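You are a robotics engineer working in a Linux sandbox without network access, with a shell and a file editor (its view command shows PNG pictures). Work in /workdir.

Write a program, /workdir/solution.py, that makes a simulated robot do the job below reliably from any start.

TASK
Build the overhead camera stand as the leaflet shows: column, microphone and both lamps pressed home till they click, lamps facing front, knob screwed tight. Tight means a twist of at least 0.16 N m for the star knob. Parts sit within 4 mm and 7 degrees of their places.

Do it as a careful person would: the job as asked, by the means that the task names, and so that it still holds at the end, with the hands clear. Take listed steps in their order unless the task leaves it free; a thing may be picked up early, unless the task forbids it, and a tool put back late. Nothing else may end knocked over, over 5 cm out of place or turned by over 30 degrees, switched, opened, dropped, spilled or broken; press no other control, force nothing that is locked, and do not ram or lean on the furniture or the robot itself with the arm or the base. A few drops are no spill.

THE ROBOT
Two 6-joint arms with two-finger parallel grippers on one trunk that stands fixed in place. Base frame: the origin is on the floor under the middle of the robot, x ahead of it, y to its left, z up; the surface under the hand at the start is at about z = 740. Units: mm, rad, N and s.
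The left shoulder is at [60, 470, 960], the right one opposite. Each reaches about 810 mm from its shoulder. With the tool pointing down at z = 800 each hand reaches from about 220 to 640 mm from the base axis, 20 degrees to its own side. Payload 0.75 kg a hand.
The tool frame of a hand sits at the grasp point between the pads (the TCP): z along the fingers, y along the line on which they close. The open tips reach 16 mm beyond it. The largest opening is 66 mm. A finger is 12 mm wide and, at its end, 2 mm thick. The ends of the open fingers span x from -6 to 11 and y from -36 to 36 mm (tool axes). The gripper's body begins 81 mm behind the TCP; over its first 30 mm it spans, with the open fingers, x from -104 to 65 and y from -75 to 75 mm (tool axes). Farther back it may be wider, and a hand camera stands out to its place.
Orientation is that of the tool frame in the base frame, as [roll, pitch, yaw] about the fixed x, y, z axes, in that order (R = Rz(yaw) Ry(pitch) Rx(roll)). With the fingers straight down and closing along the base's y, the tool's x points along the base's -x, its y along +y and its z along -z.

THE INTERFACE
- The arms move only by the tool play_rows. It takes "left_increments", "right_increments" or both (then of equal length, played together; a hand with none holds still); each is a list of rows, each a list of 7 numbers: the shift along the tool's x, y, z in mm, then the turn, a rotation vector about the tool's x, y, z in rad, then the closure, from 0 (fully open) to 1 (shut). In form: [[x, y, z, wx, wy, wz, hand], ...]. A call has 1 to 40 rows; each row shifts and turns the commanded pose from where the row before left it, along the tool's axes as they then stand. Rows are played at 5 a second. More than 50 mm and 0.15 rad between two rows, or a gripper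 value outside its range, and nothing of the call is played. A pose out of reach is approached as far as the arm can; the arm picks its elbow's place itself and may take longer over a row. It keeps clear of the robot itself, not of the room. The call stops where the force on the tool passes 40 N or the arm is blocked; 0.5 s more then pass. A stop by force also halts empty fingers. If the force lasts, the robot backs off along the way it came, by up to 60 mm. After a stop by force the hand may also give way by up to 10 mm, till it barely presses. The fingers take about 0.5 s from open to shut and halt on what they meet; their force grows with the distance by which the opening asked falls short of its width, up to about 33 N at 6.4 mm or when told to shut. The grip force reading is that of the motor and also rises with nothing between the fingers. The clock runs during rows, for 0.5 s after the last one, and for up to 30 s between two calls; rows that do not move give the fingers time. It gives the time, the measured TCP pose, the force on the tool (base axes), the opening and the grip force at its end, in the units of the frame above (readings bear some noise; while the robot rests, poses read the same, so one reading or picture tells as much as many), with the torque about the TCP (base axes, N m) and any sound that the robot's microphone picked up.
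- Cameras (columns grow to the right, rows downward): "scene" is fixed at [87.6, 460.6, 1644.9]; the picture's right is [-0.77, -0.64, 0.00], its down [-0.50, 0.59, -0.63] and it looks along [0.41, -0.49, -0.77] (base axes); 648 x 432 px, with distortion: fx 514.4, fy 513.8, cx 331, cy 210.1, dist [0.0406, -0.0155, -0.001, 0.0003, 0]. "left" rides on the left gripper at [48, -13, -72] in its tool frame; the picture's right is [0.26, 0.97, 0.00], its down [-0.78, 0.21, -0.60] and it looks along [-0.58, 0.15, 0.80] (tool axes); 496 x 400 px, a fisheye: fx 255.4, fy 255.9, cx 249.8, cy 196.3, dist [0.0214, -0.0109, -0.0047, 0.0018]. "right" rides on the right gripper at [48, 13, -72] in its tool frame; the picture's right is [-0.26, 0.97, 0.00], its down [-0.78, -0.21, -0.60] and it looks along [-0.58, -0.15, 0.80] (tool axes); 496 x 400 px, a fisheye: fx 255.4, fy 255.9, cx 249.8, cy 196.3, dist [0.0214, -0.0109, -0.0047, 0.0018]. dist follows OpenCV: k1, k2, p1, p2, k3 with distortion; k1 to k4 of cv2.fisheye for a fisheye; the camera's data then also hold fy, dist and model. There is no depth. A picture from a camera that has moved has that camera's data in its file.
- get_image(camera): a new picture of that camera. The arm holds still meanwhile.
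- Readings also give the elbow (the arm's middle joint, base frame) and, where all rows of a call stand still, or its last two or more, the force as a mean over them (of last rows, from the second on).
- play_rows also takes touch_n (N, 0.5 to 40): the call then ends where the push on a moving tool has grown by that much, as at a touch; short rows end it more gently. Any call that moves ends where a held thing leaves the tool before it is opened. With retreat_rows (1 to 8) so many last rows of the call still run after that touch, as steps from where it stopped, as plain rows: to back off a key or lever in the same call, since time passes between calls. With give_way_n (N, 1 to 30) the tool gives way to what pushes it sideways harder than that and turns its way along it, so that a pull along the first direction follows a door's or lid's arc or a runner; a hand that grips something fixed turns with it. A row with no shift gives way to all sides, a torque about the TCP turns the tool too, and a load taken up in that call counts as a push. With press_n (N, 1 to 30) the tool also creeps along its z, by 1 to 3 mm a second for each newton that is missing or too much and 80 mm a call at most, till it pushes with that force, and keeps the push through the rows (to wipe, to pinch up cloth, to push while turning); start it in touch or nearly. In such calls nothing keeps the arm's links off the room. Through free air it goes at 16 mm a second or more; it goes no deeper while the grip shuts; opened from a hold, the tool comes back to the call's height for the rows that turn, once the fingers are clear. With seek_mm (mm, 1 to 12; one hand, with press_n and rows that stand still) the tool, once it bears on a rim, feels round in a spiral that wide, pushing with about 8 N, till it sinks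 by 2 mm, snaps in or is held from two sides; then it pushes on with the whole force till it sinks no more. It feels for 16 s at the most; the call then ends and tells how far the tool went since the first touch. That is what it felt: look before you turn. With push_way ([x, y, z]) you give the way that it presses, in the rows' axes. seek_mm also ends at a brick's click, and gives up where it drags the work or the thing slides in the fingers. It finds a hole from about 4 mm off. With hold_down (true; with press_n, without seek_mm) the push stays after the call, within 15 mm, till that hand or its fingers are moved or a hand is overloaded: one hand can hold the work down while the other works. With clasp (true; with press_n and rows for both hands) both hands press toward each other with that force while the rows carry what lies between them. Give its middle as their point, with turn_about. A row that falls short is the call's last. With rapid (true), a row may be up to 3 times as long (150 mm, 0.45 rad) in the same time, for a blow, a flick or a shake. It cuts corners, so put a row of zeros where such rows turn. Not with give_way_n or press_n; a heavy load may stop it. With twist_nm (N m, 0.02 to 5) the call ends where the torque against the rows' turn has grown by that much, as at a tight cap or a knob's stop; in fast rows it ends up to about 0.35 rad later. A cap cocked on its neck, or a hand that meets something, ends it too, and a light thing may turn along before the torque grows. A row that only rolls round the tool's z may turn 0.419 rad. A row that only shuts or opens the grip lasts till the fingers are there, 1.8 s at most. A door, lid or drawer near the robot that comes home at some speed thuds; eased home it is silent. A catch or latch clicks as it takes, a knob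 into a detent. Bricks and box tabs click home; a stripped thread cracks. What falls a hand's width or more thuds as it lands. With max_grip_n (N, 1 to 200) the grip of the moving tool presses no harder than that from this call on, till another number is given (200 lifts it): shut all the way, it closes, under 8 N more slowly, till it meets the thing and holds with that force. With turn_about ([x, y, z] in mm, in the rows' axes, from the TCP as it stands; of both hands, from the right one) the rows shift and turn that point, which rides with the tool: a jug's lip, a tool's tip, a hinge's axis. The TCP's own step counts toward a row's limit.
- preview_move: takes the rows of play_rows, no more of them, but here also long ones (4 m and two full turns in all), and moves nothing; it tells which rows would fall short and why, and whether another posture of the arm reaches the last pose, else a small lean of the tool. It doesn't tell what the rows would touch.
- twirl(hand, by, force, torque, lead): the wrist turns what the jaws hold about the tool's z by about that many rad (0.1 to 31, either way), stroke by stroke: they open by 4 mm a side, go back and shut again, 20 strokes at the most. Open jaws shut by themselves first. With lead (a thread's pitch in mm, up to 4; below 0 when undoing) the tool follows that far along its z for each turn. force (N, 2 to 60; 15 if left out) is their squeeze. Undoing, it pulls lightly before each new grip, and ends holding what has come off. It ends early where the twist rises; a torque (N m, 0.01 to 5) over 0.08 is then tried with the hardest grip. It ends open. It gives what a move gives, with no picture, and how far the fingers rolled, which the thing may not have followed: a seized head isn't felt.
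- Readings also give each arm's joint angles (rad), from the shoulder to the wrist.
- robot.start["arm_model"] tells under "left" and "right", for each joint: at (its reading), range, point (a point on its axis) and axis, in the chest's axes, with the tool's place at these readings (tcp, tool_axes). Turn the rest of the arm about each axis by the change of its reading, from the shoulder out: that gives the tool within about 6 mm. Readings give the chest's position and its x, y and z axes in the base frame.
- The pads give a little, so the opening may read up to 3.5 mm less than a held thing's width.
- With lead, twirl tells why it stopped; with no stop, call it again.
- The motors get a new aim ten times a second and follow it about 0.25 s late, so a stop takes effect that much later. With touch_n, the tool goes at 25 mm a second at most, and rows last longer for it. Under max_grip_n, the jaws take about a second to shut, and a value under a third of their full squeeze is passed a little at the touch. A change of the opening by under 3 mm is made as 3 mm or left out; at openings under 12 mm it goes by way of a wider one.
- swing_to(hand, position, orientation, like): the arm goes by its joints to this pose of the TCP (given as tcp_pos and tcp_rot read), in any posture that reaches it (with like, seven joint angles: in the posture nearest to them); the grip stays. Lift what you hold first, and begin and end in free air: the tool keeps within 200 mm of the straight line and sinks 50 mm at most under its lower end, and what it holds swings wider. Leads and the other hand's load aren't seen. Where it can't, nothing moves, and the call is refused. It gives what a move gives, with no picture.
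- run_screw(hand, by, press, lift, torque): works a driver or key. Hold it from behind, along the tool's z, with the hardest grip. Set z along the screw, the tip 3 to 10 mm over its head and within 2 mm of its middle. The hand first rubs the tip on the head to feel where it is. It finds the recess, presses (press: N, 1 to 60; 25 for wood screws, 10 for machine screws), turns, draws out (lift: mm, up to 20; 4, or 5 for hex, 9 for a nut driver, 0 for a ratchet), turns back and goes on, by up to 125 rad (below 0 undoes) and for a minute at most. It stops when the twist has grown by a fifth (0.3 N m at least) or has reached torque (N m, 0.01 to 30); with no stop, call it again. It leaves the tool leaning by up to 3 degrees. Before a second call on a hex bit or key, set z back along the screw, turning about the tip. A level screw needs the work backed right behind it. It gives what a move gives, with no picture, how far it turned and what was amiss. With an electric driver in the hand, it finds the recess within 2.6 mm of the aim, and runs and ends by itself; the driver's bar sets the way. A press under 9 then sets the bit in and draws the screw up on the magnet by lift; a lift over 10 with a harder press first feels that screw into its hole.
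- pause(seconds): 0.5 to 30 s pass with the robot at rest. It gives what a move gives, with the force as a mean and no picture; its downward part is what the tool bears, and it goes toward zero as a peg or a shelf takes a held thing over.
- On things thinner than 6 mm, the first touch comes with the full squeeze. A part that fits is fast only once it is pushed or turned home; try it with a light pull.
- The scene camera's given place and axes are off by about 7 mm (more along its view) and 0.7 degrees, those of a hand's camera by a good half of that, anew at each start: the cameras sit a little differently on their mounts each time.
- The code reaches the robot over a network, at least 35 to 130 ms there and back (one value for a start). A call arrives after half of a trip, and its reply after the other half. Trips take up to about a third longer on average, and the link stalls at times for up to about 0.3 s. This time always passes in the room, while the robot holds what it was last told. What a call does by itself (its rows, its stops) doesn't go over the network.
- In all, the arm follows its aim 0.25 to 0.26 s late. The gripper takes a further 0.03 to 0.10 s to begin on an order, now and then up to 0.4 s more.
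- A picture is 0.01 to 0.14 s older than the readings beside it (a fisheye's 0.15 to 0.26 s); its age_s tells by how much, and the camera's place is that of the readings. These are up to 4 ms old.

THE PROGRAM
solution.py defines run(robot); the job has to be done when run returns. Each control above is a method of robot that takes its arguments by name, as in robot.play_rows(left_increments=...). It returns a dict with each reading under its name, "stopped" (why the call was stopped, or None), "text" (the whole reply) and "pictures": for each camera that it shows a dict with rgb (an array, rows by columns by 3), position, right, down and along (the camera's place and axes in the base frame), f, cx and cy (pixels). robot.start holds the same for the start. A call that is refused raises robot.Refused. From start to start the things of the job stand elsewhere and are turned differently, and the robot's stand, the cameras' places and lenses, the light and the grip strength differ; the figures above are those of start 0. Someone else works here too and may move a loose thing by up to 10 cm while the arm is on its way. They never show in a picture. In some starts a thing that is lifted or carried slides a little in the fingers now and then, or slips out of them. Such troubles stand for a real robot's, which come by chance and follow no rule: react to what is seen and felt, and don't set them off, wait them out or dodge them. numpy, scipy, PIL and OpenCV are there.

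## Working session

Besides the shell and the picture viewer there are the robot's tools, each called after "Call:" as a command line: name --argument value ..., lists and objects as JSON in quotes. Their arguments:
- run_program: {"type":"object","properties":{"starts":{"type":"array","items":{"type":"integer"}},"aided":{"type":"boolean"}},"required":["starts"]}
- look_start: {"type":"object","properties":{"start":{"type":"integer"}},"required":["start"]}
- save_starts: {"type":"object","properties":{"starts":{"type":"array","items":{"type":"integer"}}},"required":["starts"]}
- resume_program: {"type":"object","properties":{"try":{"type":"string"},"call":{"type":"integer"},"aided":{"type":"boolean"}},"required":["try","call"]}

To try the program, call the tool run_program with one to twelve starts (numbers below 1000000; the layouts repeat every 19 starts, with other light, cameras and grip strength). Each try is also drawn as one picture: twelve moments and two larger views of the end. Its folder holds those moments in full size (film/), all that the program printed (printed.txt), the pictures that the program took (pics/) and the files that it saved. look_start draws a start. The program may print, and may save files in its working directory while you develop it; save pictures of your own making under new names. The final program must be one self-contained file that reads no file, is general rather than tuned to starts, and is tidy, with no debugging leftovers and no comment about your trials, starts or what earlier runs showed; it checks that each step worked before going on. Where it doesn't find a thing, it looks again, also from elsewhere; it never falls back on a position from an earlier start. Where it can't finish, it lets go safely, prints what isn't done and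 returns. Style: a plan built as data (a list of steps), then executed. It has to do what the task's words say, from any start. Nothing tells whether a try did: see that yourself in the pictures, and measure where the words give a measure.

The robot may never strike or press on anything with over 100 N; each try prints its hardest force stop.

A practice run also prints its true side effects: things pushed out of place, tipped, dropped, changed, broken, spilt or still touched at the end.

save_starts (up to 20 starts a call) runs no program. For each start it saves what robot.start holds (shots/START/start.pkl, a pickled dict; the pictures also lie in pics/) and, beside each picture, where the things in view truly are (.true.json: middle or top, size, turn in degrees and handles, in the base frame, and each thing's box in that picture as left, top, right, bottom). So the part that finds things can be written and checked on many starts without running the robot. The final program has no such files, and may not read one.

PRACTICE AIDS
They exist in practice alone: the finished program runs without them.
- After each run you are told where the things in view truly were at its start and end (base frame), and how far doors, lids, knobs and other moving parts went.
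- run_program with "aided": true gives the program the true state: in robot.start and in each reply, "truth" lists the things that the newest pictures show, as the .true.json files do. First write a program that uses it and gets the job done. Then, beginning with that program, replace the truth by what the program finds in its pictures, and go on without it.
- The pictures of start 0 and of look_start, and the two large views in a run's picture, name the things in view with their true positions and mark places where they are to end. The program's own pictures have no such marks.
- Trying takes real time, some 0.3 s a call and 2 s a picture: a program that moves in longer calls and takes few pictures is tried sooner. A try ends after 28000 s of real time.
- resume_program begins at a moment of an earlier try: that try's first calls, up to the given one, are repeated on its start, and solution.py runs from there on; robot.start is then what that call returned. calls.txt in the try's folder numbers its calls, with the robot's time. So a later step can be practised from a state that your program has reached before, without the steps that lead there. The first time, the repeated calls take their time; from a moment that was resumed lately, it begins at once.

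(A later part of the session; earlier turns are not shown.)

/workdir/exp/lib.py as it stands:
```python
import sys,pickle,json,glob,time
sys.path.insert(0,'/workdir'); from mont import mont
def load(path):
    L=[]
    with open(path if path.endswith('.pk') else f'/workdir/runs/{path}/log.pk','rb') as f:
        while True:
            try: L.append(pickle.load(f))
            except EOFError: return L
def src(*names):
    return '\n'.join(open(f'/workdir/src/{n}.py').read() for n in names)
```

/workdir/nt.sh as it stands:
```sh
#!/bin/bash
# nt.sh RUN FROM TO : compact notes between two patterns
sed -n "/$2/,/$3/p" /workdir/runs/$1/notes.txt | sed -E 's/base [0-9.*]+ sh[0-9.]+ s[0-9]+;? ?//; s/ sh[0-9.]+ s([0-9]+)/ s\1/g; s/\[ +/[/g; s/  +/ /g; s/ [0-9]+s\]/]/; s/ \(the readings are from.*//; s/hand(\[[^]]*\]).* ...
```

```bash
cd /workdir && cat src/i_job.py
```

```text
# ---------------------------------------------------------------- the job
class Seat:
    """A part's place on its carrier. Heights count from there: at `over` the part is clear of the carrier, at
    `entry` it meets the rim of the fit, at `rest` it bears before it is pressed or screwed, and from `fall`
    it may be let slide where the hand can't follow. Its play is in mm, degrees of tilt and degrees of turn."""

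    def __init__(self, carrier, place, over, entry, rest=0.0, fall=0, play=(0.5, 1.0, 2.0)):
        self.carrier, self.place = carrier, np.array(place, float)
        self.over, self.entry, self.rest, self.falls = over, entry, rest, range(0, fall + 1, 6)
        self.inside = max(entry - 4.5, (entry + rest) / 2)
        self.play = spread(play[0], 0.7, *play[1:])

    def on(self, carrier, height=0.0, aside=(0, 0)):
        return carrier.T @ pose(self.place + (*aside, height))

    def miss(self, carrier, part):
        return carry(inv(self.on(carrier)), part.T[:3, 3])


def skew(carrier, part):
    """By how many degrees a part is turned from the way in which it belongs on its carrier."""
    if not HABITS[part.kind][0]:
        return tilt_of(inv(carrier.T) @ part.T)
    return min(apart(carrier.T @ twin, part.T)[1] for twin in twins(part.kind))


SEATS = {
    'battery': Seat('base', (48.1, -45, 18), 18, 18, play=(0.6, 1.0, 1.5)),
    'column': Seat('base', (0, 20, 18), 34, 34, 1.0, play=(0.2, 0.3, 0.4)),
    'short spacer': Seat('column', (0, 0, 34), 126, 112, fall=42),
    'lamp bar': Seat('column', (0, 0, 56), 104, 90, fall=24, play=(0.5, 1.8, 2.2)),
    'left lamp': Seat('lamp bar', (-78, 0, 12), 8, 8, 1.5),
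    'right lamp': Seat('lamp bar', (78, 0, 12), 8, 8, 1.5),
    'long spacer': Seat('column', (0, 0, 82), 78, 64, fall=12),
    'boom': Seat('column', (0, 0, 122), 38, 24, play=(0.5, 1.8, 2.2)),
    'knob': Seat('column', (0, 0, 148), 12, 12, 7.6, play=(0.5, 0.7, 20)),
    'counterweight': Seat('boom', (0, 60, 12), 18, 18),
    'microphone': Seat('boom', (0, -55, 12), 8, 8, 1.5),
    'camera': Seat('boom', (0, -112, 4), 23, 12, fall=6, play=(0.7, 1.0, 1.5)),
}

# For each kind that clicks home: the height at which the fingertips press it, and their opening.
PRESSES = {'column': (146, 12.0), 'lamp': (36, 0.0), 'microphone': (45, 6.0)}
# The forces of a press, call by call. A call ends at 40 N, so a stiff fit needs its last push all at once.
GRADUAL = (0, 0, 0, 4, 8, 12), (15, 18, 21), (24, 27, 29), (32, 35, 38, 41)
ABRUPT = (0, 0, 0, 4, 8, 12), (16, 20), (48,)
ASIDES = (0, 0), (0, 0), (2.5, 0), (-2.5, 0), (0, 2.5), (0, -2.5), (3, 3), (-3, -3), (3, -3), (-3, 3)
ASTRAY, SLID, TIGHT, STROKE = 8.0, 10.0, 0.25, 2.1

PLAN = [
    ('find', 'base'),
    ('site', 'base'),
    ('fit', 'battery'),
    ('fit', 'column'),
    ('press', 'column'),
    ('fit', 'short spacer'),
    ('fit', 'lamp bar'),
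    ('fit', 'left lamp'),
    ('press', 'left lamp'),
    ('fit', 'right lamp'),
    ('press', 'right lamp'),
    ('fit', 'long spacer'),
    ('fit', 'boom'),
    ('fit', 'knob'),
    ('tighten', 'knob'),
    ('fit', 'counterweight'),
    ('fit', 'microphone'),
    ('press', 'microphone'),
    ('fit', 'camera'),
]


class Job(Bench):

    def execute(self, plan):
        """Do the steps in their order, each with a few tries. Gives those that are left undone."""
        for done, (action, name) in enumerate(plan):
            for _ in range(5):
                if self.attempt(getattr(self, 'do_' + action), self.parts[name]):
                    break
                self.attempt(self.recover)
            else:
                return plan[done:]
        return []

    def attempt(self, action, *arguments):
        try:
            action(*arguments)
        except Exception as trouble:
            print('Trouble:', trouble)
            return False
        return True

    def do_find(self, _):
        self.survey()

    def stand_cost(self, poses):
        """How badly the base would stand at some poses: the knob needs an upright hand, and the parts need room."""
        def placed(points):
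            return np.asarray(points) @ poses[:, :3, :3].transpose(0, 2, 1) + poses[:, None, :3, 3]

        socket, skin = placed([SEATS['column'].place])[:, 0, :2], self.base.shape.skin
        near, far = np.sort([np.linalg.norm(socket - arm.shoulder[:2], axis=1) for arm in self.arms], axis=0)
        rim = placed(skin[(skin[:, 2] == 16) & (np.abs(skin[:, :2]) > [79, 69]).any(1)])
        room = np.min([shape.distance(carry(inv(T), rim.reshape(-1, 3))).reshape(len(poses), -1).min(1)
                       for shape, T in self.bodies(self.base)], axis=0)
        edge = rim[..., 0].min(1) - self.corner[0]
        faults = np.array([(near - 532) / 12, (far - 590) / 45, (28 - room) / 12, (22 - edge) / 8])
        return (np.maximum(faults, 0) ** 2).sum(0) + 50 * (room < 4)

    def better_site(self):
        """The nudge that would bring the base to a better place, or None."""
        here = self.base.T
        askew = np.radians(wrap(-90 - yaw_of(here)))
        ways = np.array(list(product(range(24, -241, -12), range(-120, 121, 12), [0], [0], [0], (0, askew / 2, askew))))
        costs = self.stand_cost(np.array([nudged(here, way) for way in ways]))
        costs += np.linalg.norm(ways * [1, 2.5, 0, 0, 0, 150], axis=1) / 250
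        now = self.stand_cost(here[None])[0]
        for i in np.argsort(costs):
            if costs[i] > now - 0.6:
                return None
            if self.stand_cost(np.array([nudged(here, ways[i] * n / 8) for n in range(1, 8)])).max() < now + 25:
                return ways[i]

    def plan_drag(self):
        base, way, options = self.base, self.better_site(), []
        for arm, hold in product(self.arms, holds('base', base.T) if way is not None else []):
            T = base.T @ hold.tool
            weak = 4 * (abs(T[:3, 1] @ unit(way[:3])) < 0.7) + 3 * (hold.cost > 0.3)
            sideways = unit(way[:3]) @ unit(np.cross(EZ, T[:3, 3] - arm.shoulder))
            goal = nudged(base.T, way / max(1, norm(way[:3]) / (40 if weak else 80), abs(way[5]) / 0.25))
            cost = strain(arm, T, backed(T, STAND_OFF), goal @ hold.tool)
            if np.isfinite(cost):
                extra, opening = self.rate_pick(arm, base, base.T, hold, self.bodies())
                cost += extra + weak + 4 * sideways ** 2 + 0.1 * np.abs(arm.solve(T) - arm.joints).sum()
                options.append(SimpleNamespace(cost=cost, arm=arm, lying=base.T, hold=hold, opening=opening, seat=goal))
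        return min((o for o in options if np.isfinite(o.cost)), key=lambda o: o.cost, default=None)

    def do_site(self, base):
        """Draw the base to where both arms can work on it."""
        for _ in range(6):
            if self.better_site() is None:
                return
            move = self.take(base, self.plan_drag)
            arm = move.arm
            local = inv(arm.T) @ base.T
            goal = move.seat @ inv(local)
            push = arm.give(12 * unit(gap(goal, arm.T)[:3]))
            for _ in range(3):
                if not arm.glide(goal, free=False, push=push) or apart(goal, arm.T)[0] < 5:
                    break
                push = push + 0.6 * (arm.solve(goal) - arm.joints)
            moved = arm.T @ local
            self.put(base, flat(*moved[:2, 3], TABLE, yaw_of(moved)), spread(5, 0.3, 0.1, 4))
            self.let_go(arm)
            if base not in self.look(arm, base).fits:
                self.search(base)

    def do_fit(self, part):
        """Take a part, if need be by way of a rest on the table, and put it in its seat."""
        seat = SEATS[part.name]
        carrier = self.parts[seat.carrier]

        def threaded():
            miss = seat.miss(carrier, part)
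            return norm(miss[:2]) < 6 and -5 < miss[2] < seat.over + 5 and skew(carrier, part) < 15

        def plan():
            seats = [seat.on(carrier) @ twin for twin in twins(part.kind)]
            if threaded():
                seats = [min(seats, key=lambda T: apart(T, part.T)[1])]
            move = self.plan_move(part, part.T, seats, seat.over + 12, seat.falls)
            return move or self.plan_detour(part, seats, seat.over + 12, seat.falls)

        for arm in self.arms:
            arm.heard = ''
        for _ in range(4):
            if part.seated:
                return
            move = self.take(part, plan)
            arm = move.arm
            if not threaded():
                arm.glide(raised(arm.T, LIFT), step=8, free=False)
            self.look(arm, part)
            slid = norm(carry(part.local, part.pivot) - PAD) > SLID and not threaded()
            if slid or apart(move.seat, seat.on(carrier))[0] > 30:
                self.set_down(arm, part.origin if slid else move.seat)
                continue
            twin = min(twins(part.kind), key=lambda twin: apart(carrier.T @ twin, move.seat)[1])
            Fitting(self, arm, seat, twin).run(threaded())
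            top = max(seat.miss(carrier, part)[2], seat.rest) + 4
            self.let_go(arm)
            self.confirm(part, arm, np.arange(seat.rest, top, 5))
        raise Trouble(f'the {part.name} could not be fitted')

    def confirm(self, part, arm, heights):
        """See that a part is in its seat, at the first of some heights; if not, see where it is."""
        seat = SEATS[part.name]
        carrier = self.parts[seat.carrier]
        loose = np.maximum(seat.play, spread(1.2, 2.2, 1.2, 2))
        self.put(part, seat.on(carrier, heights[0]), loose, carrier)
        part.home, views = None, [self.look(arm, carrier)]
        for _ in range(3):
            guesses = [seat.on(carrier, height) for height in heights]
            if self.choose(part, views, guesses, 0.28, carrier, loose):
                miss = seat.miss(carrier, part)
                if norm(miss[:2]) < 4 and abs(miss[2] - heights[0]) < 4.5 and skew(carrier, part) < 7:
                    part.home, part.play = pose(seat.place + heights[0] * EZ), seat.play
                    if part.kind not in ('lamp bar', 'boom'):
                        self.put(part, carrier.T @ part.home, part.play, carrier)
                    return
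                if len(views) > 1:
                    raise Trouble(f'the {part.name} is not down in its seat')
            views += self.look_at(part.middle, 190, carrier, unlike=[view.T for view in views])
        self.search(part)
        raise Trouble(f'the {part.name} has left its seat')

    def reach_over(self, part, point, height, leans, opening):
        """Bring a point of a hand above a part, look, and give the arm and the tool's pose in the part's axes."""
        for choice in leans:
            turns = [facing(heading, lean) for heading in range(-180, 180, 10) for lean in choice]
            poses = np.array([pose(carry(part.T, height * EZ) - R @ point, R) for R in turns])
            arm, T = self.best_pose(poses, opening, self.arms, self.bodies(part), 28)
            if arm:
                break
        else:
            raise Trouble(f'the {part.name} is out of reach')
        hold = inv(part.T) @ T
        self.approach(arm, lambda: raised(part.T @ hold, 28), part)
        arm.grip(opening)
        return arm, hold

    def clicked(self):
        return any(sound in arm.heard for arm in self.arms for sound in ('snap', 'click'))

    def do_press(self, part):
        """Push a part home with the fingertips until it clicks."""
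        if not part.seated:
            self.do_fit(part)
        top, opening = PRESSES[part.kind]
        for pushes in (GRADUAL, ABRUPT, ABRUPT):
            if self.clicked():
                return
            arm, hold = self.reach_over(part, TIP, top, [range(0, 41, 5)], opening)
            arm.settle(raised(part.T @ hold, 6), 1.5, TIP, step=6)
            touch = arm.solve(part.T @ hold)
            give = arm.give(-EZ)
            for forces in pushes:
                if not arm.follow([touch + give * force for force in forces], free=False) or self.clicked():
                    break
            arm.bear(0)
            arm.shift(raised(arm.T, 28))
            self.widen(arm)
            self.confirm(part, arm, [0.0])
        if not self.clicked():
            print(f'The {part.name} is down in its seat, but no click was heard.')

    def do_tighten(self, knob):
        """Spin the knob down with a light grip, then twist it tight with a hard one."""
        if not knob.seated:
            self.do_fit(knob)
        seat, bound = SEATS['knob'], False
        for _ in range(8):
            arm, hold = self.reach_over(knob, PAD * EZ, 20, np.arange(0, 16, 3)[:, None], 46.0)
            arm.settle(knob.T @ hold, 1.5, step=6)
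            if bound:
                tight = bound = self.twist(arm) and self.twist(arm, 0.3)
            else:
                tight, bound = False, self.spin(arm)
            arm.shift(raised(arm.T, 28))
            self.widen(arm)
            knob.home, knob.play = pose(seat.place + 2 * EZ), spread(0.5, 3, 0.5, 20)
            self.put(knob, knob.parent.T @ knob.home, knob.play, knob.parent)
            if knob not in self.look(arm, knob, self.parts['boom']).fits:
                self.confirm(knob, arm, [4.0])
            if tight and seat.miss(knob.parent, knob)[2] < 3.5:
                return self.confirm(knob, arm, [0.0])
        raise Trouble('the knob does not come tight')

    def spin(self, arm):
        """Turn the knob by some strokes, the first under a push to start its thread. Tells whether it binds."""
        opening, bound = arm.opening, False
        arm.bear(0)
        for stroke in range(5):
            arm.roll(-STROKE, 0.4)
            arm.grip(0.0, max_grip_n=10.0)
            held = not arm.empty
            if held and not stroke:
                arm.bear(3.0)
            bound = held and not arm.roll(STROKE, 0.3, twist_nm=0.1)
            if not stroke:
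                arm.bear(0)
            arm.grip(opening, max_grip_n=200.0)
            if bound or not held:
                break
        return bound

    def twist(self, arm, within=1.4):
        """Tells whether the knob comes tight within some angle of a slow turn."""
        opening = arm.opening
        arm.bear(0)
        arm.roll(-0.7, 0.4)
        arm.grip(0.0)
        stopped = not arm.empty and not arm.roll(0.7, 0.04, twist_nm=TIGHT) and 'torque' in arm.stopped
        tight = stopped and arm.q[5] + 0.7 < within
        arm.grip(opening)
        return tight

    def clear_off(self):
        for arm in self.arms:
            self.attempt(self.park, arm)


class Fitting:
    """The way of one held part into its seat."""

    def __init__(self, bench, arm, seat, twin):
        self.bench, self.arm, self.seat, self.twin = bench, arm, seat, twin
        self.part, self.carrier = arm.load, bench.parts[seat.carrier]

    def tool(self, height, aside=(0, 0)):
        return self.seat.on(self.carrier, height, aside) @ self.twin @ inv(self.part.local)

    @property
    def miss(self):
        return self.seat.miss(self.carrier, self.part)

    def look(self):
        return self.bench.look(self.arm, self.part, self.carrier)

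    def run(self, threaded):
        arm, height = self.arm, self.seat.over + 12
        for _ in range(2):
            if not threaded:
                self.bench.approach(arm, partial(self.tool, height), self.part, self.carrier)
            if self.work_in():
                return
            arm.shift(raised(arm.T, height - self.miss[2]))
            threaded = False
        raise Trouble(f'the {self.part.name} would not go in')

    def work_in(self):
        """Tells whether the part has gone in. Where it sticks at the rim, it is tried anew a little aside."""
        seat, stuck = self.seat, True
        for tries, aside in enumerate(ASIDES):
            fresh = stuck and self.miss[2] > seat.inside
            if fresh:
                if self.miss[2] < seat.entry + 3 and not self.rise():
                    return True
                self.line_up(aside)
                self.arm.glide(self.tool(seat.entry + 3, aside), self.tool(max(seat.entry - 8, seat.rest - 3), aside),
                               step=3, free=False)
            depth = self.depth()
            stuck = self.sink(depth, fresh and self.miss[2] > seat.inside - 1) or not fresh
            if self.look().belied or norm(self.miss[:2]) > ASTRAY:
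                return self.bench.clicked()
            if self.miss[2] < seat.inside and (self.miss[2] < depth + 5 or tries > 1):
                return True
        return False

    def rise(self):
        """Lift the part off the rim. Tells whether it comes, as it doesn't once a thread has it."""
        height = self.miss[2]
        self.arm.glide(raised(self.arm.T, 7), step=4, free=False)
        return self.seat.rest < 5 or self.miss[2] > height + 2.5

    def line_up(self, aside):
        for _ in range(3):
            self.arm.glide(self.tool(self.seat.entry + 5, aside), step=6)
            self.look()
            if norm(self.miss[:2] - aside) < 2.5 and apart(self.tool(0), self.arm.T)[1] < 2:
                break

    def depth(self):
        """The height down to which the hand can take the part."""
        bench, seat = self.bench, self.seat
        return seat.rest + bench.rate_release(self.arm, self.tool(0), self.arm.width, seat.falls,
                                              bench.bodies(self.part))[1]

    def sink(self, depth, stuck):
        """Lower the part along the line that it has found, and stir where it sticks. Tells whether it is stuck."""
        arm, seat, stirs = self.arm, self.seat, 0
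        for _ in range(12):
            height = self.miss[2]
            if height < min(depth + 2.5, seat.inside - 1):
                stuck = False
                break
            if stirs == 2 or norm(self.miss[:2]) > ASTRAY:
                break
            if stuck:
                arm.stir(self.part.local[:3, 3], 1.6 + 0.5 * stirs, 5.0)
                stuck = self.miss[2] > height - 2.5
                stirs = stirs + 1 if stuck else 0
            else:
                goal = max(height - (10 if height > seat.entry - 12 else 30), depth - 2)
                arm.glide(self.tool(goal, self.miss[:2]), step=6, free=False)
                stuck = self.miss[2] > goal + 5
        arm.bear(0)
        return stuck


def run(robot):
    job = Job(robot)
    undone = job.execute(PLAN)
    job.clear_off()
    print('Not done: ' + ', '.join(f'{action} the {name}' for action, name in undone) if undone else 'All is done.')
```

```bash
cd /workdir && ./nt.sh 019_start58 '== do_press microphone' '== do_fit camera' 220; echo; ./nt.sh 019_start66 '== do_fit camera' 'zzzz' 200 | head -70
```

```text
[456] == do_press microphone cpu 110
[458] look r stand 0.78; microphone 0.79*0.86 s0 miss[0. 0.1 1.4] t0.3 y-0.0 ERR[0.4 0.3 1.1] tt0/0
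[462] do_press short [-1.3 -3.7 -16.7] F [1.8 2.9 17.5]
[463] < play_rows heard: snap
[463] do_press short [-3. -5.2 -29.6] F [1.3 3.2 24.6]
[464] < play_rows heard: pop
[467] look r stand 0.78; boom 0.74*0.98 s1
[467] choose microphone 0.64 at[-0.1 0.1 -0.2] t0.2 y0.0
[467] == do_fit camera cpu 112

[424] == do_fit camera cpu 58
[426] look r stand 0.71; camera 0.88*0.90 s1
[429] look r stand 0.72; camera 0.86*0.91 s1
[431] took camera right cost 1.0 w42 c[0. 0. 23.5] open58 lean 0/1 read w41.2 [338.2 -329.9 758.4] t0.6 y-90.3
[432] do_fit short [0.5 1. 2.5] F [-0.1 0.5 -4.2]
[433] look r stand 0.69; camera 0.75*0.86 s0 h[2.5 -0.1 8.9]
[435] look r stand 0.79; camera 0.76*0.94 s1 miss[-0.2 -1.2 39.1] t2.6 y0.2 ERR[-0.6 -1.4 2.8] tt1/0 h[2.6 -0.1 8.8]; boom 0.71*0.89 s2
[437] look r stand 0.78; camera 0.76*0.93 s1 miss[-0.1 -0.1 16.5] t0.3 y0.0 ERR[-0.1 -1.7 2.4] tt2/0 h[2.6 -0. 8.7]; boom 0.69*0.95 s1
[438] work_in short [1.7 -0.6 -1.1] F [-0.3 1.3 1.9] miss [-0.3 -1.7 5.2]
[440] look r stand 0.77; camera 0.77*0.91 s0 miss[0.3 -1.7 5.7] t0.2 y0.1 ERR[0.9 -1.6 3.2] tt2/1 h[2.7 -0. 8.6]; boom 0.75*0.93 s1
[445] look r stand 0.76; boom 0.66*0.94 s1
[445] choose camera 0.7 at[0.2 -1.6 5.7] t0.4 y-0.1
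[448] look l stand 0.65; boom 0.58*0.94 s2
[448] choose camera 0.69 at[-0.4 -1.1 5.1] t0.6 y-0.1
[448] TROUBLE the camera is not down in its seat 
[448] == recover cpu 64
[448] == do_fit camera cpu 64
[450] look l stand 0.74; camera 0.79*0.72 s3 miss[-0.5 -1. 5.1] t0.8 y-0.1 ERR[0.4 -0.9 2.1] tt0/0
[453] look l stand 0.81; camera 0.83*0.87 s2 miss[-0.7 -1. 5.2] t0.8 y-0.1 ERR[0.3 -0.9 2.2] tt0/0
[455] took camera left cost 1.3 w42 c[0. 0. 23.5] open51 lean 2/2 read w41.2 [256.2 -8.4 884.2] t1.6 y-97.8
[456] look l stand 0.81; camera 0.81*0.92 s1 miss[-1.3 -1.7 5.3] t1.7 y-0.2 ERR[-1.1 -1.6 3. ] tt0/1 h[2.5 0. 9. ]
[458] look l stand 0.84; camera 0.82*0.92 s0 miss[-1.6 -1.9 5.2] t1.8 y-0.2 ERR[-0.3 -1.7 2.7] tt0/1 h[2.5 0. 9. ]; boom 0.81*0.98 s1
[463] look l stand 0.79; boom 0.69*0.95 s1
[463] choose camera 0.66 at[-1.3 -0.7 5.7] t0.6 y-0.2
[466] look r stand 0.50; boom 0.73*0.97 s1
[466] choose camera 0.65 at[-0.5 0.1 1.9] t0.6 y0.1
[466] == park cpu 69
[467] == park cpu 69
[468] END
```

```bash
cd /workdir && ./nt.sh 019_start59 '== do_fit battery' '== do_fit column' 200 | head -90; echo; ./nt.sh 019_start61 '== do_fit microphone' '== do_press micro' 200 | head -40
```

```text
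[37] == do_fit battery cpu 8
[39] look r battery 0.74*0.90 s1
[42] look r battery 0.71*0.87 s1
[44] took battery right cost 0.2 w22 c[0 0 56] open38 lean 0/0 read w21.3 [378.3 -487.5 740. ] t0.5 y-8.6
[45] do_fit short [1.2 0.6 3.1] F [-0.1 -0.2 -4.2]
[46] look r battery 0.76*0.90 s1 h[2.7 -0. 10. ]
[48] look r stand 0.85; battery 0.78*0.82 s2 miss[3.5 -5.4 29.2] t3.9 y1.8 ERR[2.3 -2. 4.6] tt0/0 h[4.3 1.7 10.4]; base 0.85*0.98 s1
[50] look r stand 0.88; battery 0.78*0.82 s1 miss[2.5 -3.1 20.9] t2.1 y0.4 ERR[2.9 -4.1 4.4] tt4/0 h[4.5 2. 10. ]; base 0.88*0.99 s1
[52] look r stand 0.89; battery 0.62*0.84 s1 miss[-0.2 -1.6 21.9] t0.4 y0.1 ERR[2.9 -2.9 4.4] tt5/0 h[4.5 1.9 9.8]; base 0.89*0.99 s0
[53] work_in short [0.8 -1.3 -11.3] F [-5.8 -6.6 19.9] miss [-2. -0.1 21.3]
[54] stir short [0.5 0.1 -0.1] F [-1.1 -1.6 16.5] miss [-2.1 -0.3 21.4]
[55] stir short [0.6 0.7 0. ] F [-0.9 -1.7 12.2] miss [-1.3 -0.9 21.3]
[57] look r stand 0.89; battery 0.74*0.85 s2 miss[-1. -3.1 19.7] t2.0 y0.5 ERR[3.3 -5.1 2.2] tt5/0 h[6.2 3.4 11.2]; base 0.89*0.98 s0
[58] rise short [0.3 0.5 2.4] F [-0.1 -0.3 -4.3] miss [-0.3 -3.4 24.3]
[60] look r stand 0.88; battery 0.77*0.78 s2 miss[4.5 -3.3 24. ] t4.6 y0.7 ERR[5.1 -6.6 4.3] tt4/0 h[6.8 4.3 9.9]; base 0.88*0.97 s0
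[62] look r stand 0.88; battery 0.65*0.73 s1 miss[3.3 -3.6 23.2] t4.0 y0.3 ERR[6.3 -9. 3.6] tt8/0 h[7. 4.7 8.9]; base 0.88*0.99 s0
[64] look r stand 0.87; battery 0.48*0.71 s0 miss[0.7 0.1 23.3] t0.5 y0.0 ERR[6.4 -9. 2.8] tt12/0 h[7. 4.6 9. ]; base 0.87*0.97 s0
[65] work_in short [0.3 -5.5 -11.1] F [-3.8 0.1 13.6] miss [-7. 0.6 21. ]
[66] stir short [0.1 0.2 -0.2] F [0.3 1. 8.2] miss [-7. 0.4 21.1]
[67] stir short [0. 0.1 0. ] F [0.2 0.1 10. ] miss [-6.8 0.5 21.1]
[69] look r stand 0.85; battery NONE miss[-6.7 0.8 21.2] t1.6 y0.2 ERR[4.1 -8.9 2.7] tt11/0 h[7. 4.6 9. ]; base 0.85*0.98 s0
[71] look r stand 0.86; battery 0.71*0.74 s1 miss[11.7 4.1 24.5] t8.4 y-7.4 ERR[7.8 -6.5 5.6] tt10/0 h[8.4 3.6 6.1]; base 0.86*0.98 s0
[73] look r stand 0.85; battery 0.57*0.76 s1 miss[1.6 1.8 24.9] t0.5 y-0.1 ERR[8.8 -5.6 5.3] tt10/0 h[8.6 3.6 6.3]; base 0.85*0.98 s1
[74] work_in short [-1. -5.7 -13.1] F [-2.4 0.2 15. ] miss [-4.9 2.1 22.9]
[75] stir short [0.7 1.2 0.3] F [-0.7 -2.6 15.5] miss [-3.6 1.1 22.7]
[76] stir short [0.3 0.7 0.1] F [0.1 -0.9 11.7] miss [-2.7 0.6 22.6]
[78] look r stand 0.86; battery 0.78*0.85 s2 miss[-7.4 7.5 24.6] t7.8 y4.4 ERR[2.6 -2.4 5.7] tt7/0 h[5.4 2.6 6.1]; base 0.86*1.00 s1
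[81] look r stand 0.83; battery 0.77*0.85 s0 miss[1.7 1.2 32.2] t0.3 y0.4 ERR[2.7 -2.2 6.7] tt1/0 h[5.5 2.7 5.9]; base 0.83*0.98 s0
[83] look r stand 0.88; battery 0.77*0.86 s1 miss[-0.1 0.1 23.8] t0.5 y0.5 ERR[3.1 -2.3 6.3] tt1/0 h[5.6 2.8 5.8]; base 0.88*0.99 s0
[84] work_in short [0.3 -1.3 -13.3] F [-6.2 -10.7 21.4] miss [-1.9 0.3 23.2]
[85] stir short [1.4 2.1 5.3] F [1.3 0.6 1.2] miss [1.1 -1.5 18. ]
[86] sink short [0.5 -0.6 -2.9] F [-0.8 -1.3 5.4] miss [0.6 -1.4 10.9]
[87] sink short [0.4 0. -6.5] F [-4.9 -6.8 13.1] miss [0.7 -1.2 7.4]
[88] stir short [0. 0.1 0.1] F [-1.6 -3.3 16.5] miss [0.9 -1.5 7.3]
[89] stir short [0.3 0.6 -0. ] F [-0.8 -2.5 13.8] miss [1.6 -2. 7.4]
[91] look r stand 0.89; battery 0.75*0.89 s1 miss[2.2 -1.8 7. ] t0.3 y1.3 ERR[2.9 -2. 6.5] tt2/0 h[5.9 2.8 5.9]; base 0.89*0.99 s1
[92] sink short [0.2 -0.7 -8.8] F [-4.9 -9.1 22.8] miss [1.4 -1.4 6.8]
[93] stir short [0.5 0.6 0.3] F [-1.2 -3.4 13.2] miss [2.3 -2. 6.5]
[94] stir short [0.2 0.7 0. ] F [1.1 -0.6 9.3] miss [3.2 -2.3 6.5]
[96] look r stand 0.87; battery 0.81*0.89 s1 miss[3.1 -2.3 6.5] t0.3 y1.2 ERR[2.9 -2.6 6. ] tt1/0 h[6. 2.7 6. ]; base 0.87*0.98 s0
[97] sink short [-0.1 -0.4 -8.3] F [-4.8 -8.2 22.1] miss [2.5 -1.8 6.3]
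[98] stir short [0.1 0.6 0.1] F [-0.4 -2.6 12.3] miss [3.3 -2.1 6.2]
[99] stir short [0.1 0.3 0.2] F [0.4 -0.3 8.7] miss [3.6 -2.3 6. ]
[101] look r stand 0.87; battery 0.79*0.88 s0 miss[3.8 -2.7 6. ] t0.1 y0.9 ERR[3.7 -2.8 5.4] tt0/0 h[6. 2.7 6. ]; base 0.87*0.99 s1
[106] look r stand 0.85; base 0.85*0.95 s1
[106] choose battery 0.74 at[1.2 -0.4 2.3] t1.8 y-2.2
[106] == do_fit column cpu 15

[449] == do_fit microphone cpu 109
[449] SEARCH microphone
[451] look r 
[453] look r 
[453] choose microphone 0.47 [425.2 -359.9 764.8] t84.0 y80.9
[455] look r 
[457] look r 
[457] choose microphone 0.46 [425.6 -360.5 765. ] t84.6 y80.5
[457] TROUBLE the microphone cannot be gripped 
[457] == recover cpu 184
[457] == do_fit microphone cpu 184
[459] look r microphone 0.87*0.95 s0
[462] look r microphone 0.85*0.95 s1
[464] took microphone right cost 6.4 w22.4 c[0. 0. 34.3] open38.4 lean 24/60 read w19.6 [425.6 -360.5 764.9] t84.5 y80.6
[465] do_fit short [-0.5 0. -0.2] F [0.4 0. -2.5]
[466] look r microphone 0.97*0.84 s1 h[4.2 0.2 8.7]
[469] look r stand 0.75; microphone 0.92*0.72 s0 miss[0.8 0.4 19.7] t0.6 y-0.2 ERR[0.4 0.2 0.6] tt1/1 h[4.1 0.2 8.7]; boom 0.77*0.93 s2
[471] look r stand 0.73; microphone 0.93*0.72 s0 miss[0.1 -0.4 12.5] t0.4 y0.4 ERR[0.8 0.5 0.5] tt1/1 h[4.1 0.2 8.7]; boom 0.75*0.93 s1
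[472] work_in short [-0.5 -0. -4.8] F [-1.7 1.6 6.7] miss [-0. 0.4 4.8]
[473] stir short [0.4 0.2 5.3] F [-0.6 -0.3 5.3] miss [0.7 -0.2 -0.4]
[475] look r stand 0.70; microphone 0.93*0.71 s0 miss[0.5 0.2 1.3] t1.5 y0.4 ERR[-0.4 0. 0.9] tt1/0 h[4.2 0.2 8.6]; boom 0.74*0.91 s4
[480] look r stand 0.72; boom 0.73*0.94 s1
[480] choose microphone 0.56 at[0.1 0.2 1.3] t0.1 y0.0
[480] == do_press microphone cpu 188
```

```bash
cd /workdir && grep -l "pop" runs/*/notes.txt; grep -h "heard" runs/01[5-9]*/notes.txt | sed -E 's/.*heard: //' | sort | uniq -c; cat exp/tr2.py; cd exp; python3 - <<'E'
from lib import load
import numpy as np
L=load('019_start58')
for n,k,o in L[455:470]:
    print(n, {a:(b if not isinstance(b,(list,np.ndarray)) else len(b)) for a,b in k.items()} if isinstance(k,dict) else k)
    t=o.get('text','')
    print('    ', t[:260].replace('\n',' | '))
E
```

```text
runs/010_start11/notes.txt
runs/017_start44/notes.txt
runs/019_start58/notes.txt
      2 pop
    170 snap
      1 snap stopped in row 5 (left hand): the force on the tool passed its limit at 40 N (the readings are from after the stop); the commanded pose is now the measured one
      1 snap stopped in row 5 (right hand): the force on the tool passed its limit at 40 N (the readings are from after the stop); the commanded pose is now the measured one
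      1 snap stopped in row 8 (right hand): the force on the tool passed its limit at 41 N (the readings are from after the stop); the commanded pose is now the measured one
      1 thud stopped in row 14 (right hand): the held thing left the tool; the commanded pose is now the measured one
      1 thud stopped in row 16 (right hand): the held thing left the tool; the commanded pose is now the measured one
"""tr2.py RUN c0 c1 [truthname]: per-call readings"""
from lib import *
import numpy as np
np.set_printoptions(precision=1,suppress=True,linewidth=220)
L=load(sys.argv[1]); a,b=int(sys.argv[2]),int(sys.argv[3]); name=sys.argv[4] if len(sys.argv)>4 else None
for i in range(a,b+1):
    n,k,o=L[i]
    if n=='get_image': print(i,'pic',k['camera'],[(t['centre'],t['tilt'],t['yaw']) for t in o.get('truth',[]) if t['name']==name]); continue
    s=k.get('hand') or ('left' if 'left_increments' in k else 'right'); R=np.array(k.get(s+'_increments',np.zeros((0,7))))
    print(i,n[:5],s[0],len(R),R[:,:6].sum(0),'g',R[-1,6].round(2) if len(R) else '',{x:y for x,y in k.items() if 'incre' not in x and x not in('like','hand','position','orientation')},np.array(o[s+'_tcp_pos']),'w',o[s+'_grip_width'],'F',np.array(o[s+'_wrist_force']),o.get('heard',''),(o['stopped'] or '')[:50],[(t['centre'],t['tilt'],t['yaw']) for t in o.get('truth',[]) if t['name']==name])
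play_rows {'right_increments': 3}
     clock: 940.8 | left_tcp_pos: [320.3, 497.9, 1030.8] | left_tcp_rot: [-3.112, -0.007, -3.112] | left_wrist_force: [-0.3, 0.1, -0.5] | left_mean force: [-0.06, -0.19, 0.11] | left_ft_torque: [0.0, 0.03, -0.04] | left_grip_width: 65.8 | left_grip_force: 0.1 | left_joint angles: 
get_image {'camera': 'right'}
     taken
play_rows {'right_increments': 4}
     clock: 942.7 | left_tcp_pos: [320.3, 497.9, 1030.8] | left_tcp_rot: [-3.112, -0.007, -3.112] | left_wrist_force: [0.4, -0.5, -0.1] | left_mean force: [-0.1, -0.07, 0.15] | left_ft_torque: [-0.02, 0.01, 0.02] | left_grip_width: 65.8 | left_grip_force: 0.1 | left_joint angles: 
get_image {'camera': 'right'}
     taken
play_rows {'right_increments': 3}
     clock: 945.0 | left_tcp_pos: [320.3, 497.9, 1030.8] | left_tcp_rot: [-3.112, -0.007, -3.112] | left_wrist_force: [0.3, -0.3, 0.4] | left_mean force: [0.07, 0.07, -0.19] | left_ft_torque: [0.01, 0.01, 0.03] | left_grip_width: 65.8 | left_grip_force: 0.0 | left_joint angles: [-
play_rows {'right_increments': 8}
     clock: 947.3 | left_tcp_pos: [320.3, 497.9, 1030.8] | left_tcp_rot: [-3.112, -0.007, -3.112] | left_wrist_force: [-0.2, -0.6, 0.5] | left_mean force: [0.15, 0.01, -0.19] | left_ft_torque: [0.03, -0.01, 0.0] | left_grip_width: 65.8 | left_grip_force: 0.1 | left_joint angles: [
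play_rows {'right_increments': 3}
     clock: 948.5 | left_tcp_pos: [320.3, 497.9, 1030.8] | left_tcp_rot: [-3.112, -0.007, -3.112] | left_wrist_force: [0.7, 0.1, 0.6] | left_mean force: [-0.4, -0.24, -0.21] | left_ft_torque: [-0.03, 0.04, -0.03] | left_grip_width: 65.8 | left_grip_force: 0.0 | left_joint angles: 
play_rows {'right_increments': 8}
     clock: 950.7 | left_tcp_pos: [320.3, 497.9, 1030.8] | left_tcp_rot: [-3.112, -0.007, -3.112] | left_wrist_force: [-0.1, 0.4, 0.0] | left_mean force: [0.04, 0.15, 0.03] | left_ft_torque: [-0.02, -0.03, 0.02] | left_grip_width: 65.8 | left_grip_force: 0.0 | left_joint angles: [
play_rows {'right_increments': 5}
     clock: 952.3 | left_tcp_pos: [320.3, 497.9, 1030.8] | left_tcp_rot: [-3.112, -0.007, -3.112] | left_wrist_force: [0.6, 0.2, -0.2] | left_mean force: [-0.21, -0.05, -0.17] | left_ft_torque: [-0.01, 0.0, 0.0] | left_grip_width: 65.8 | left_grip_force: 0.0 | left_joint angles: [
play_rows {'right_increments': 2}
     clock: 953.3 | left_tcp_pos: [320.4, 497.9, 1030.8] | left_tcp_rot: [-3.112, -0.007, -3.112] | left_wrist_force: [-0.2, -0.2, 0.3] | left_ft_torque: [0.03, 0.01, 0.01] | left_grip_width: 65.8 | left_grip_force: 0.0 | left_joint angles: [-0.129, -0.309, 0.0, 1.991, 0.03, 1.4
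play_rows {'right_increments': 7}
     clock: 955.4 | left_tcp_pos: [320.3, 497.9, 1030.8] | left_tcp_rot: [-3.112, -0.007, -3.112] | left_wrist_force: [0.7, -0.1, -0.4] | left_mean force: [-0.12, -0.14, -0.39] | left_ft_torque: [0.02, -0.01, 0.03] | left_grip_width: 65.8 | left_grip_force: 0.1 | left_joint angles
play_rows {'right_increments': 3}
     clock: 957.0 | left_tcp_pos: [320.3, 497.9, 1030.8] | left_tcp_rot: [-3.112, -0.007, -3.112] | left_wrist_force: [0.2, -0.3, -0.1] | left_mean force: [-0.01, 0.13, -0.02] | left_ft_torque: [-0.01, -0.03, 0.01] | left_grip_width: 65.8 | left_grip_force: 0.1 | left_joint angles
get_image {'camera': 'right'}
     taken
play_rows {'right_increments': 29}
     clock: 965.1 | left_tcp_pos: [320.3, 497.9, 1030.8] | left_tcp_rot: [-3.112, -0.007, -3.112] | left_wrist_force: [0.5, 0.2, 0.1] | left_mean force: [0.21, 0.25, -0.12] | left_ft_torque: [0.01, 0.02, 0.01] | left_grip_width: 65.8 | left_grip_force: 0.0 | left_joint angles: [-0
get_image {'camera': 'right'}
     taken
```

```bash
cd /workdir && cat src/c_arm.py; tail -20 runs/019_start58/printed.txt | cut -c1-300; ls runs/019_start58 | grep -v "^v0\|state"
```

```text
# ---------------------------------------------------------------- arms
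UPPER_ARM, FOREARM, WRIST_TO_TCP = np.array([59.55, 0, 300]), 300.0, 199.8
ELBOW_SET = np.arctan2(UPPER_ARM[0], UPPER_ARM[2])
JOINT_LOW = np.array([-2.9, -1.7, ELBOW_SET + 0.42, -2.9, 0.22, -2.95])
JOINT_HIGH = np.array([2.9, 1.14, 2.75, 2.9, 2.08, 2.95])
JOINT_STIFFNESS = np.array([150.0, 220.0, 220.0, 80.0, 150.0, 80.0])
WIDEST = 66.0


class Trouble(Exception):
    """Something has not gone as it was meant to."""


def facing(heading, lean=0.0):
    """Tool axes with the fingers down, leant by some degrees toward a heading."""
    return turn(EZ, heading) @ turn(EY, -lean) @ np.diag([-1.0, 1.0, -1.0])


class Arm:
    """One arm. Its joints are read with constant errors, which the pictures bring to light."""

    def __init__(self, robot, side):
        self.robot, self.side = robot, side
        model = robot.start['arm_model'][side]
        self.shoulder = np.array(robot.start['chest position']) + model['point'][1]
        self.outward = np.sign(self.shoulder[1])
        self.offset, self.heard = np.zeros(6), ''
        self.read(robot.start)
        self.bracket = inv(self.chain(self.q)[0]) @ View(robot.start['pictures'][side]).T
        self.mount = self.bracket.copy()
        self.trim = np.zeros(6)
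        self.lose_aim()
        self.opening, self.load, self.cast = WIDEST, None, None

    def chain(self, q):
        """The tool's pose, its Jacobian, and the places of elbow and wrist."""
        waist = rot(EZ * q[0])
        fore = waist @ rot(EY * (q[1] + q[2]))
        rolled = fore @ rot(EZ * q[3])
        R = rolled @ rot(EY * q[4]) @ rot(EZ * q[5])
        elbow = self.shoulder + waist @ rot(EY * q[1]) @ UPPER_ARM
        wrist = elbow + FOREARM * fore[:, 2]
        p = wrist + WRIST_TO_TCP * R[:, 2]
        axes = np.array([EZ, waist[:, 1], waist[:, 1], fore[:, 2], rolled[:, 1], R[:, 2]])
        levers = p - np.array([self.shoulder, self.shoulder, elbow, wrist, wrist, wrist])
        return pose(p, R), np.vstack([np.cross(axes, levers).T, axes.T]), elbow, wrist

    def solve(self, T):
        """Joint angles for one tool pose or for many."""
        R = T[..., :3, :3]
        x, y, z = np.moveaxis(T[..., :3, 3] - WRIST_TO_TCP * R[..., 2] - self.shoulder, -1, 0)
        upper, far = norm(UPPER_ARM), np.sqrt(x * x + y * y + z * z)
        bend = np.arccos(np.clip((far ** 2 - upper ** 2 - FOREARM ** 2) / (2 * upper * FOREARM), -1, 1))
        rise = np.arctan2(np.hypot(x, y), z) - np.arctan2(FOREARM * np.sin(bend), upper + FOREARM * np.cos(bend))
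        waist, pitch = np.arctan2(y, x), rise + bend
        c, s, cp, sp = np.cos(waist), np.sin(waist), np.cos(pitch), np.sin(pitch)
        back = np.stack([c * cp, s * cp, -sp, -s, c, 0 * c, c * sp, s * sp, cp], -1)
        M = back.reshape(R.shape) @ R
        return np.stack([waist, rise - ELBOW_SET, bend + ELBOW_SET, np.arctan2(M[..., 1, 2], M[..., 0, 2]),
                         np.arccos(np.clip(M[..., 2, 2], -1, 1)), np.arctan2(M[..., 2, 1], -M[..., 2, 0])], -1)

    def room(self, q):
        """How far the joints are from their limits, in rad."""
        return np.minimum(q - self.offset - JOINT_LOW, JOINT_HIGH - q + self.offset).min(-1)

    @property
    def joints(self):
        return self.q + self.offset

    @property
    def T(self):
        return self.chain(self.joints)[0]

    def read(self, reply):
        """Take in the readings; those of the joints and of the tool's pose correct each other."""
        R = Rotation.from_euler('xyz', reply[self.side + '_tcp_rot']).as_matrix()
        self.angles = [float(angle) for angle in reply[self.side + '_joint angles']]
        q = np.delete(self.angles, 2) * np.where([1, 0, 0, 1, 0, 1], -self.outward, 1)
        T, J = self.chain(q)[:2]
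        weighted = J.T / spread(0.15, 0.15, 0.035, 0.035) ** 2
        miss = gap(pose(reply[self.side + '_tcp_pos'], R), T)
        self.q = q + np.linalg.solve(weighted @ J + np.eye(6) / 0.0005 ** 2, weighted @ miss)
        self.width = reply[self.side + '_grip_width']
        self.stopped = reply['stopped'] or ('out of reach' if 'out of reach' in reply['text'] else '')

    def call(self, control, **arguments):
        try:
            reply = getattr(self.robot, control)(**arguments)
        except self.robot.Refused as refusal:
            raise Trouble(f'{control} was refused: {refusal}') from None
        self.heard += f" {reply.get('heard', '')}"
        return reply

    @property
    def empty(self):
        return self.width < 5 or 'left the tool' in self.stopped

    def lead(self, q, sense):
        """How far the motors' aim has to lie beyond joints that move one way (1) or the other (-1)."""
        out = UPPER_ARM[0] * np.cos(q[1]) + UPPER_ARM[2] * np.sin(q[1]) + FOREARM * np.sin(q[1] + q[2])
        sag = np.array([0, 9 - 0.0715 * out, -7, 0, 0, 0])
        friction = np.array([2.5, 2.5 + 0.035 * out, 6, 1.5, 2.6, 2])
        return self.trim + (sag + sense * friction) / 1000

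    def play(self, rows, aim, rest=2, **options):
        """Play rows that bring the motors' aim to some joint angles. Tells whether they ran to their end."""
        closure = float(np.clip(1 - self.opening / WIDEST, 0, 1))
        rows = [[*map(float, row), closure] for row in [*rows, *np.zeros((rest, 6))]]
        for i in range(0, len(rows), 40):
            self.read(self.call('play_rows', **{self.side + '_increments': rows[i:i + 40]}, **options))
            if self.stopped or self.load and self.empty:
                self.lose_aim()
                if self.load and self.empty:
                    raise Trouble(f'the {self.load.name} slipped out')
                return False
        self.aim = aim
        return True

    def command(self, aims, **options):
        """Take the motors' aim through these joint angles, a row or more for each."""
        rows, T = [], self.chain(self.aim)[0]
        for aim in aims:
            d = gap(self.chain(aim)[0], T)
            n = int(max(norm(d[:3]) / 48, norm(d[3:]) / 0.14)) + 1
            for _ in range(n):
                rows.append((d.reshape(2, 3) @ T[:3, :3]).ravel() / n)
                T = nudged(T, d / n)
        return self.play(rows, self.solve(T), **options)

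    def roll(self, angle, step, **options):
        """Turn the last joint to an angle."""
        change = np.eye(6)[5] * (angle - self.aim[5])
        n = int(abs(change[5]) / step) + 1
        return self.play([change / n] * n, self.aim + change, rest=1, **options)

    def lose_aim(self):
        """After a stop the motors aim at about where the arm is."""
        self.aim, self.sense, self.synced = self.q.copy(), np.zeros(6), False

    def follow(self, path, free=True, push=0.0, **options):
        """Go through these joint angles, aiming beyond them by what friction holds back and a push takes."""
        here, aims = self.q, []
        for q in np.asarray(path) - self.offset:
            self.sense = np.clip(self.sense + (q - here) / 0.0006, -1, 1)
            aims.append(q + self.lead(q, self.sense) + push)
            here = q
        done = self.command(aims, **options)
        if done and free and self.synced:
            self.trim = np.clip(self.trim + (np.abs(self.sense) == 1) * (here - self.q) * 0.35, -0.03, 0.03)
        return done

    def straight(self, A, B, step):
        """Joint angles along the straight way from A to B, in steps that ease off at the end."""
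        d = gap(B, A)
        n = int(1.3 * max(norm(d[:3]) / step, norm(d[3:]) / 0.1)) + 1
        shares = np.sin(np.arange(1, n + 1) * np.pi / 2 / n)
        return self.solve(np.array([nudged(A, s * d) for s in shares]))

    def glide(self, *poses, step=10.0, **options):
        path = np.vstack([self.straight(A, B, step) for A, B in zip([self.T, *poses], poses)])
        if self.room(path).min() < min(-0.12, self.room(self.joints) - 0.02):
            raise Trouble('the way is out of reach')
        return self.follow(path, **options)

    def settle(self, T, within, point=(0, 0, 0), **options):
        """Glide to a pose, and again where a point of the tool has not come near enough."""
        for _ in range(3):
            if not self.glide(T, **options):
                raise Trouble(f'the {self.side} arm was stopped')
            miss = carry(T, point) - carry(self.T, point)
            if norm(miss * [1, 1, 0.7]) < within and apart(T, self.T)[1] < 1.2:
                break

    def shift(self, T):
        """Go straight toward a pose, as far as the joints allow."""
        low, high = JOINT_LOW + self.offset - 0.12, JOINT_HIGH + self.offset + 0.07
        return self.follow(np.clip(self.straight(self.T, T, 8), low, high), free=False)

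    def give(self, force):
        """How far the joints' aim has to lead for the tool to push with some force."""
        return self.chain(self.joints)[1][:3].T @ force / 1000 / JOINT_STIFFNESS

    def stir(self, point, radius, force):
        """Bear down on something while a point of the tool goes round in circles. The shoulder stays out of it."""
        T, J = self.chain(self.joints)[:2]
        weights = np.diag([1, 1, 1, 40, 40, 100.0])
        move = np.linalg.pinv(weights @ lever(carry(T, point) - T[:3, 3]) @ J * [1, 0, 1, 1, 1, 1]) @ weights
        count = 6 + int(2 * radius)
        angles = np.arange(2 * count + 1) * 2 * np.pi / count
        radii = radius * np.interp(angles / np.pi, [0, 0.7, 2, 3.7, 4], [0, 0.6, 0.8, 1, 0])
        circles = radii * [np.cos(angles), np.sin(angles), *np.zeros((3, len(angles))), 0.012 * np.sin(2.5 * angles)]
        push = self.give(-force * EZ)
        self.sense[1] = np.sign(push[1])
        return self.follow(self.joints + (move @ circles).T, free=False, push=push)

    def bear(self, force):
        """Bear down on whatever the hand touches; with no force, stop pushing on it."""
        push = self.give(-force * EZ)
        self.sense = np.sign(push) * [0, 1, 1, 0, 0, 0]
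        self.command([self.q + self.lead(self.q, self.sense) + push], rest=1)

    def grip(self, opening, **options):
        if opening != self.opening:
            self.opening = opening
            self.play([], self.aim, rest=3, **options)

    def resync(self):
        """In free air, give the motors an aim that is known."""
        if not self.synced:
            self.sense = np.zeros(6)
            aim = np.clip(self.q + self.lead(self.q, 0), JOINT_LOW - 0.1, JOINT_HIGH + 0.07)
            T = self.chain(aim)[0]
            with suppress(Trouble):
                self.read(self.call('swing_to', hand=self.side, position=T[:3, 3].tolist(), like=self.angles,
                                    orientation=Rotation.from_matrix(T[:3, :3]).as_euler('xyz').tolist()))
                self.aim, self.synced = aim, True

    def picture(self):
        view = View(self.call('get_image', camera=self.side)['pictures'][self.side])
        view.arm, view.q, view.opening, view.T = self, self.q, self.width, self.T @ self.mount
        return view

All is done.
calls.txt
film
film.png
log.pk
notes.txt
pics
printed.txt
solution.py
```

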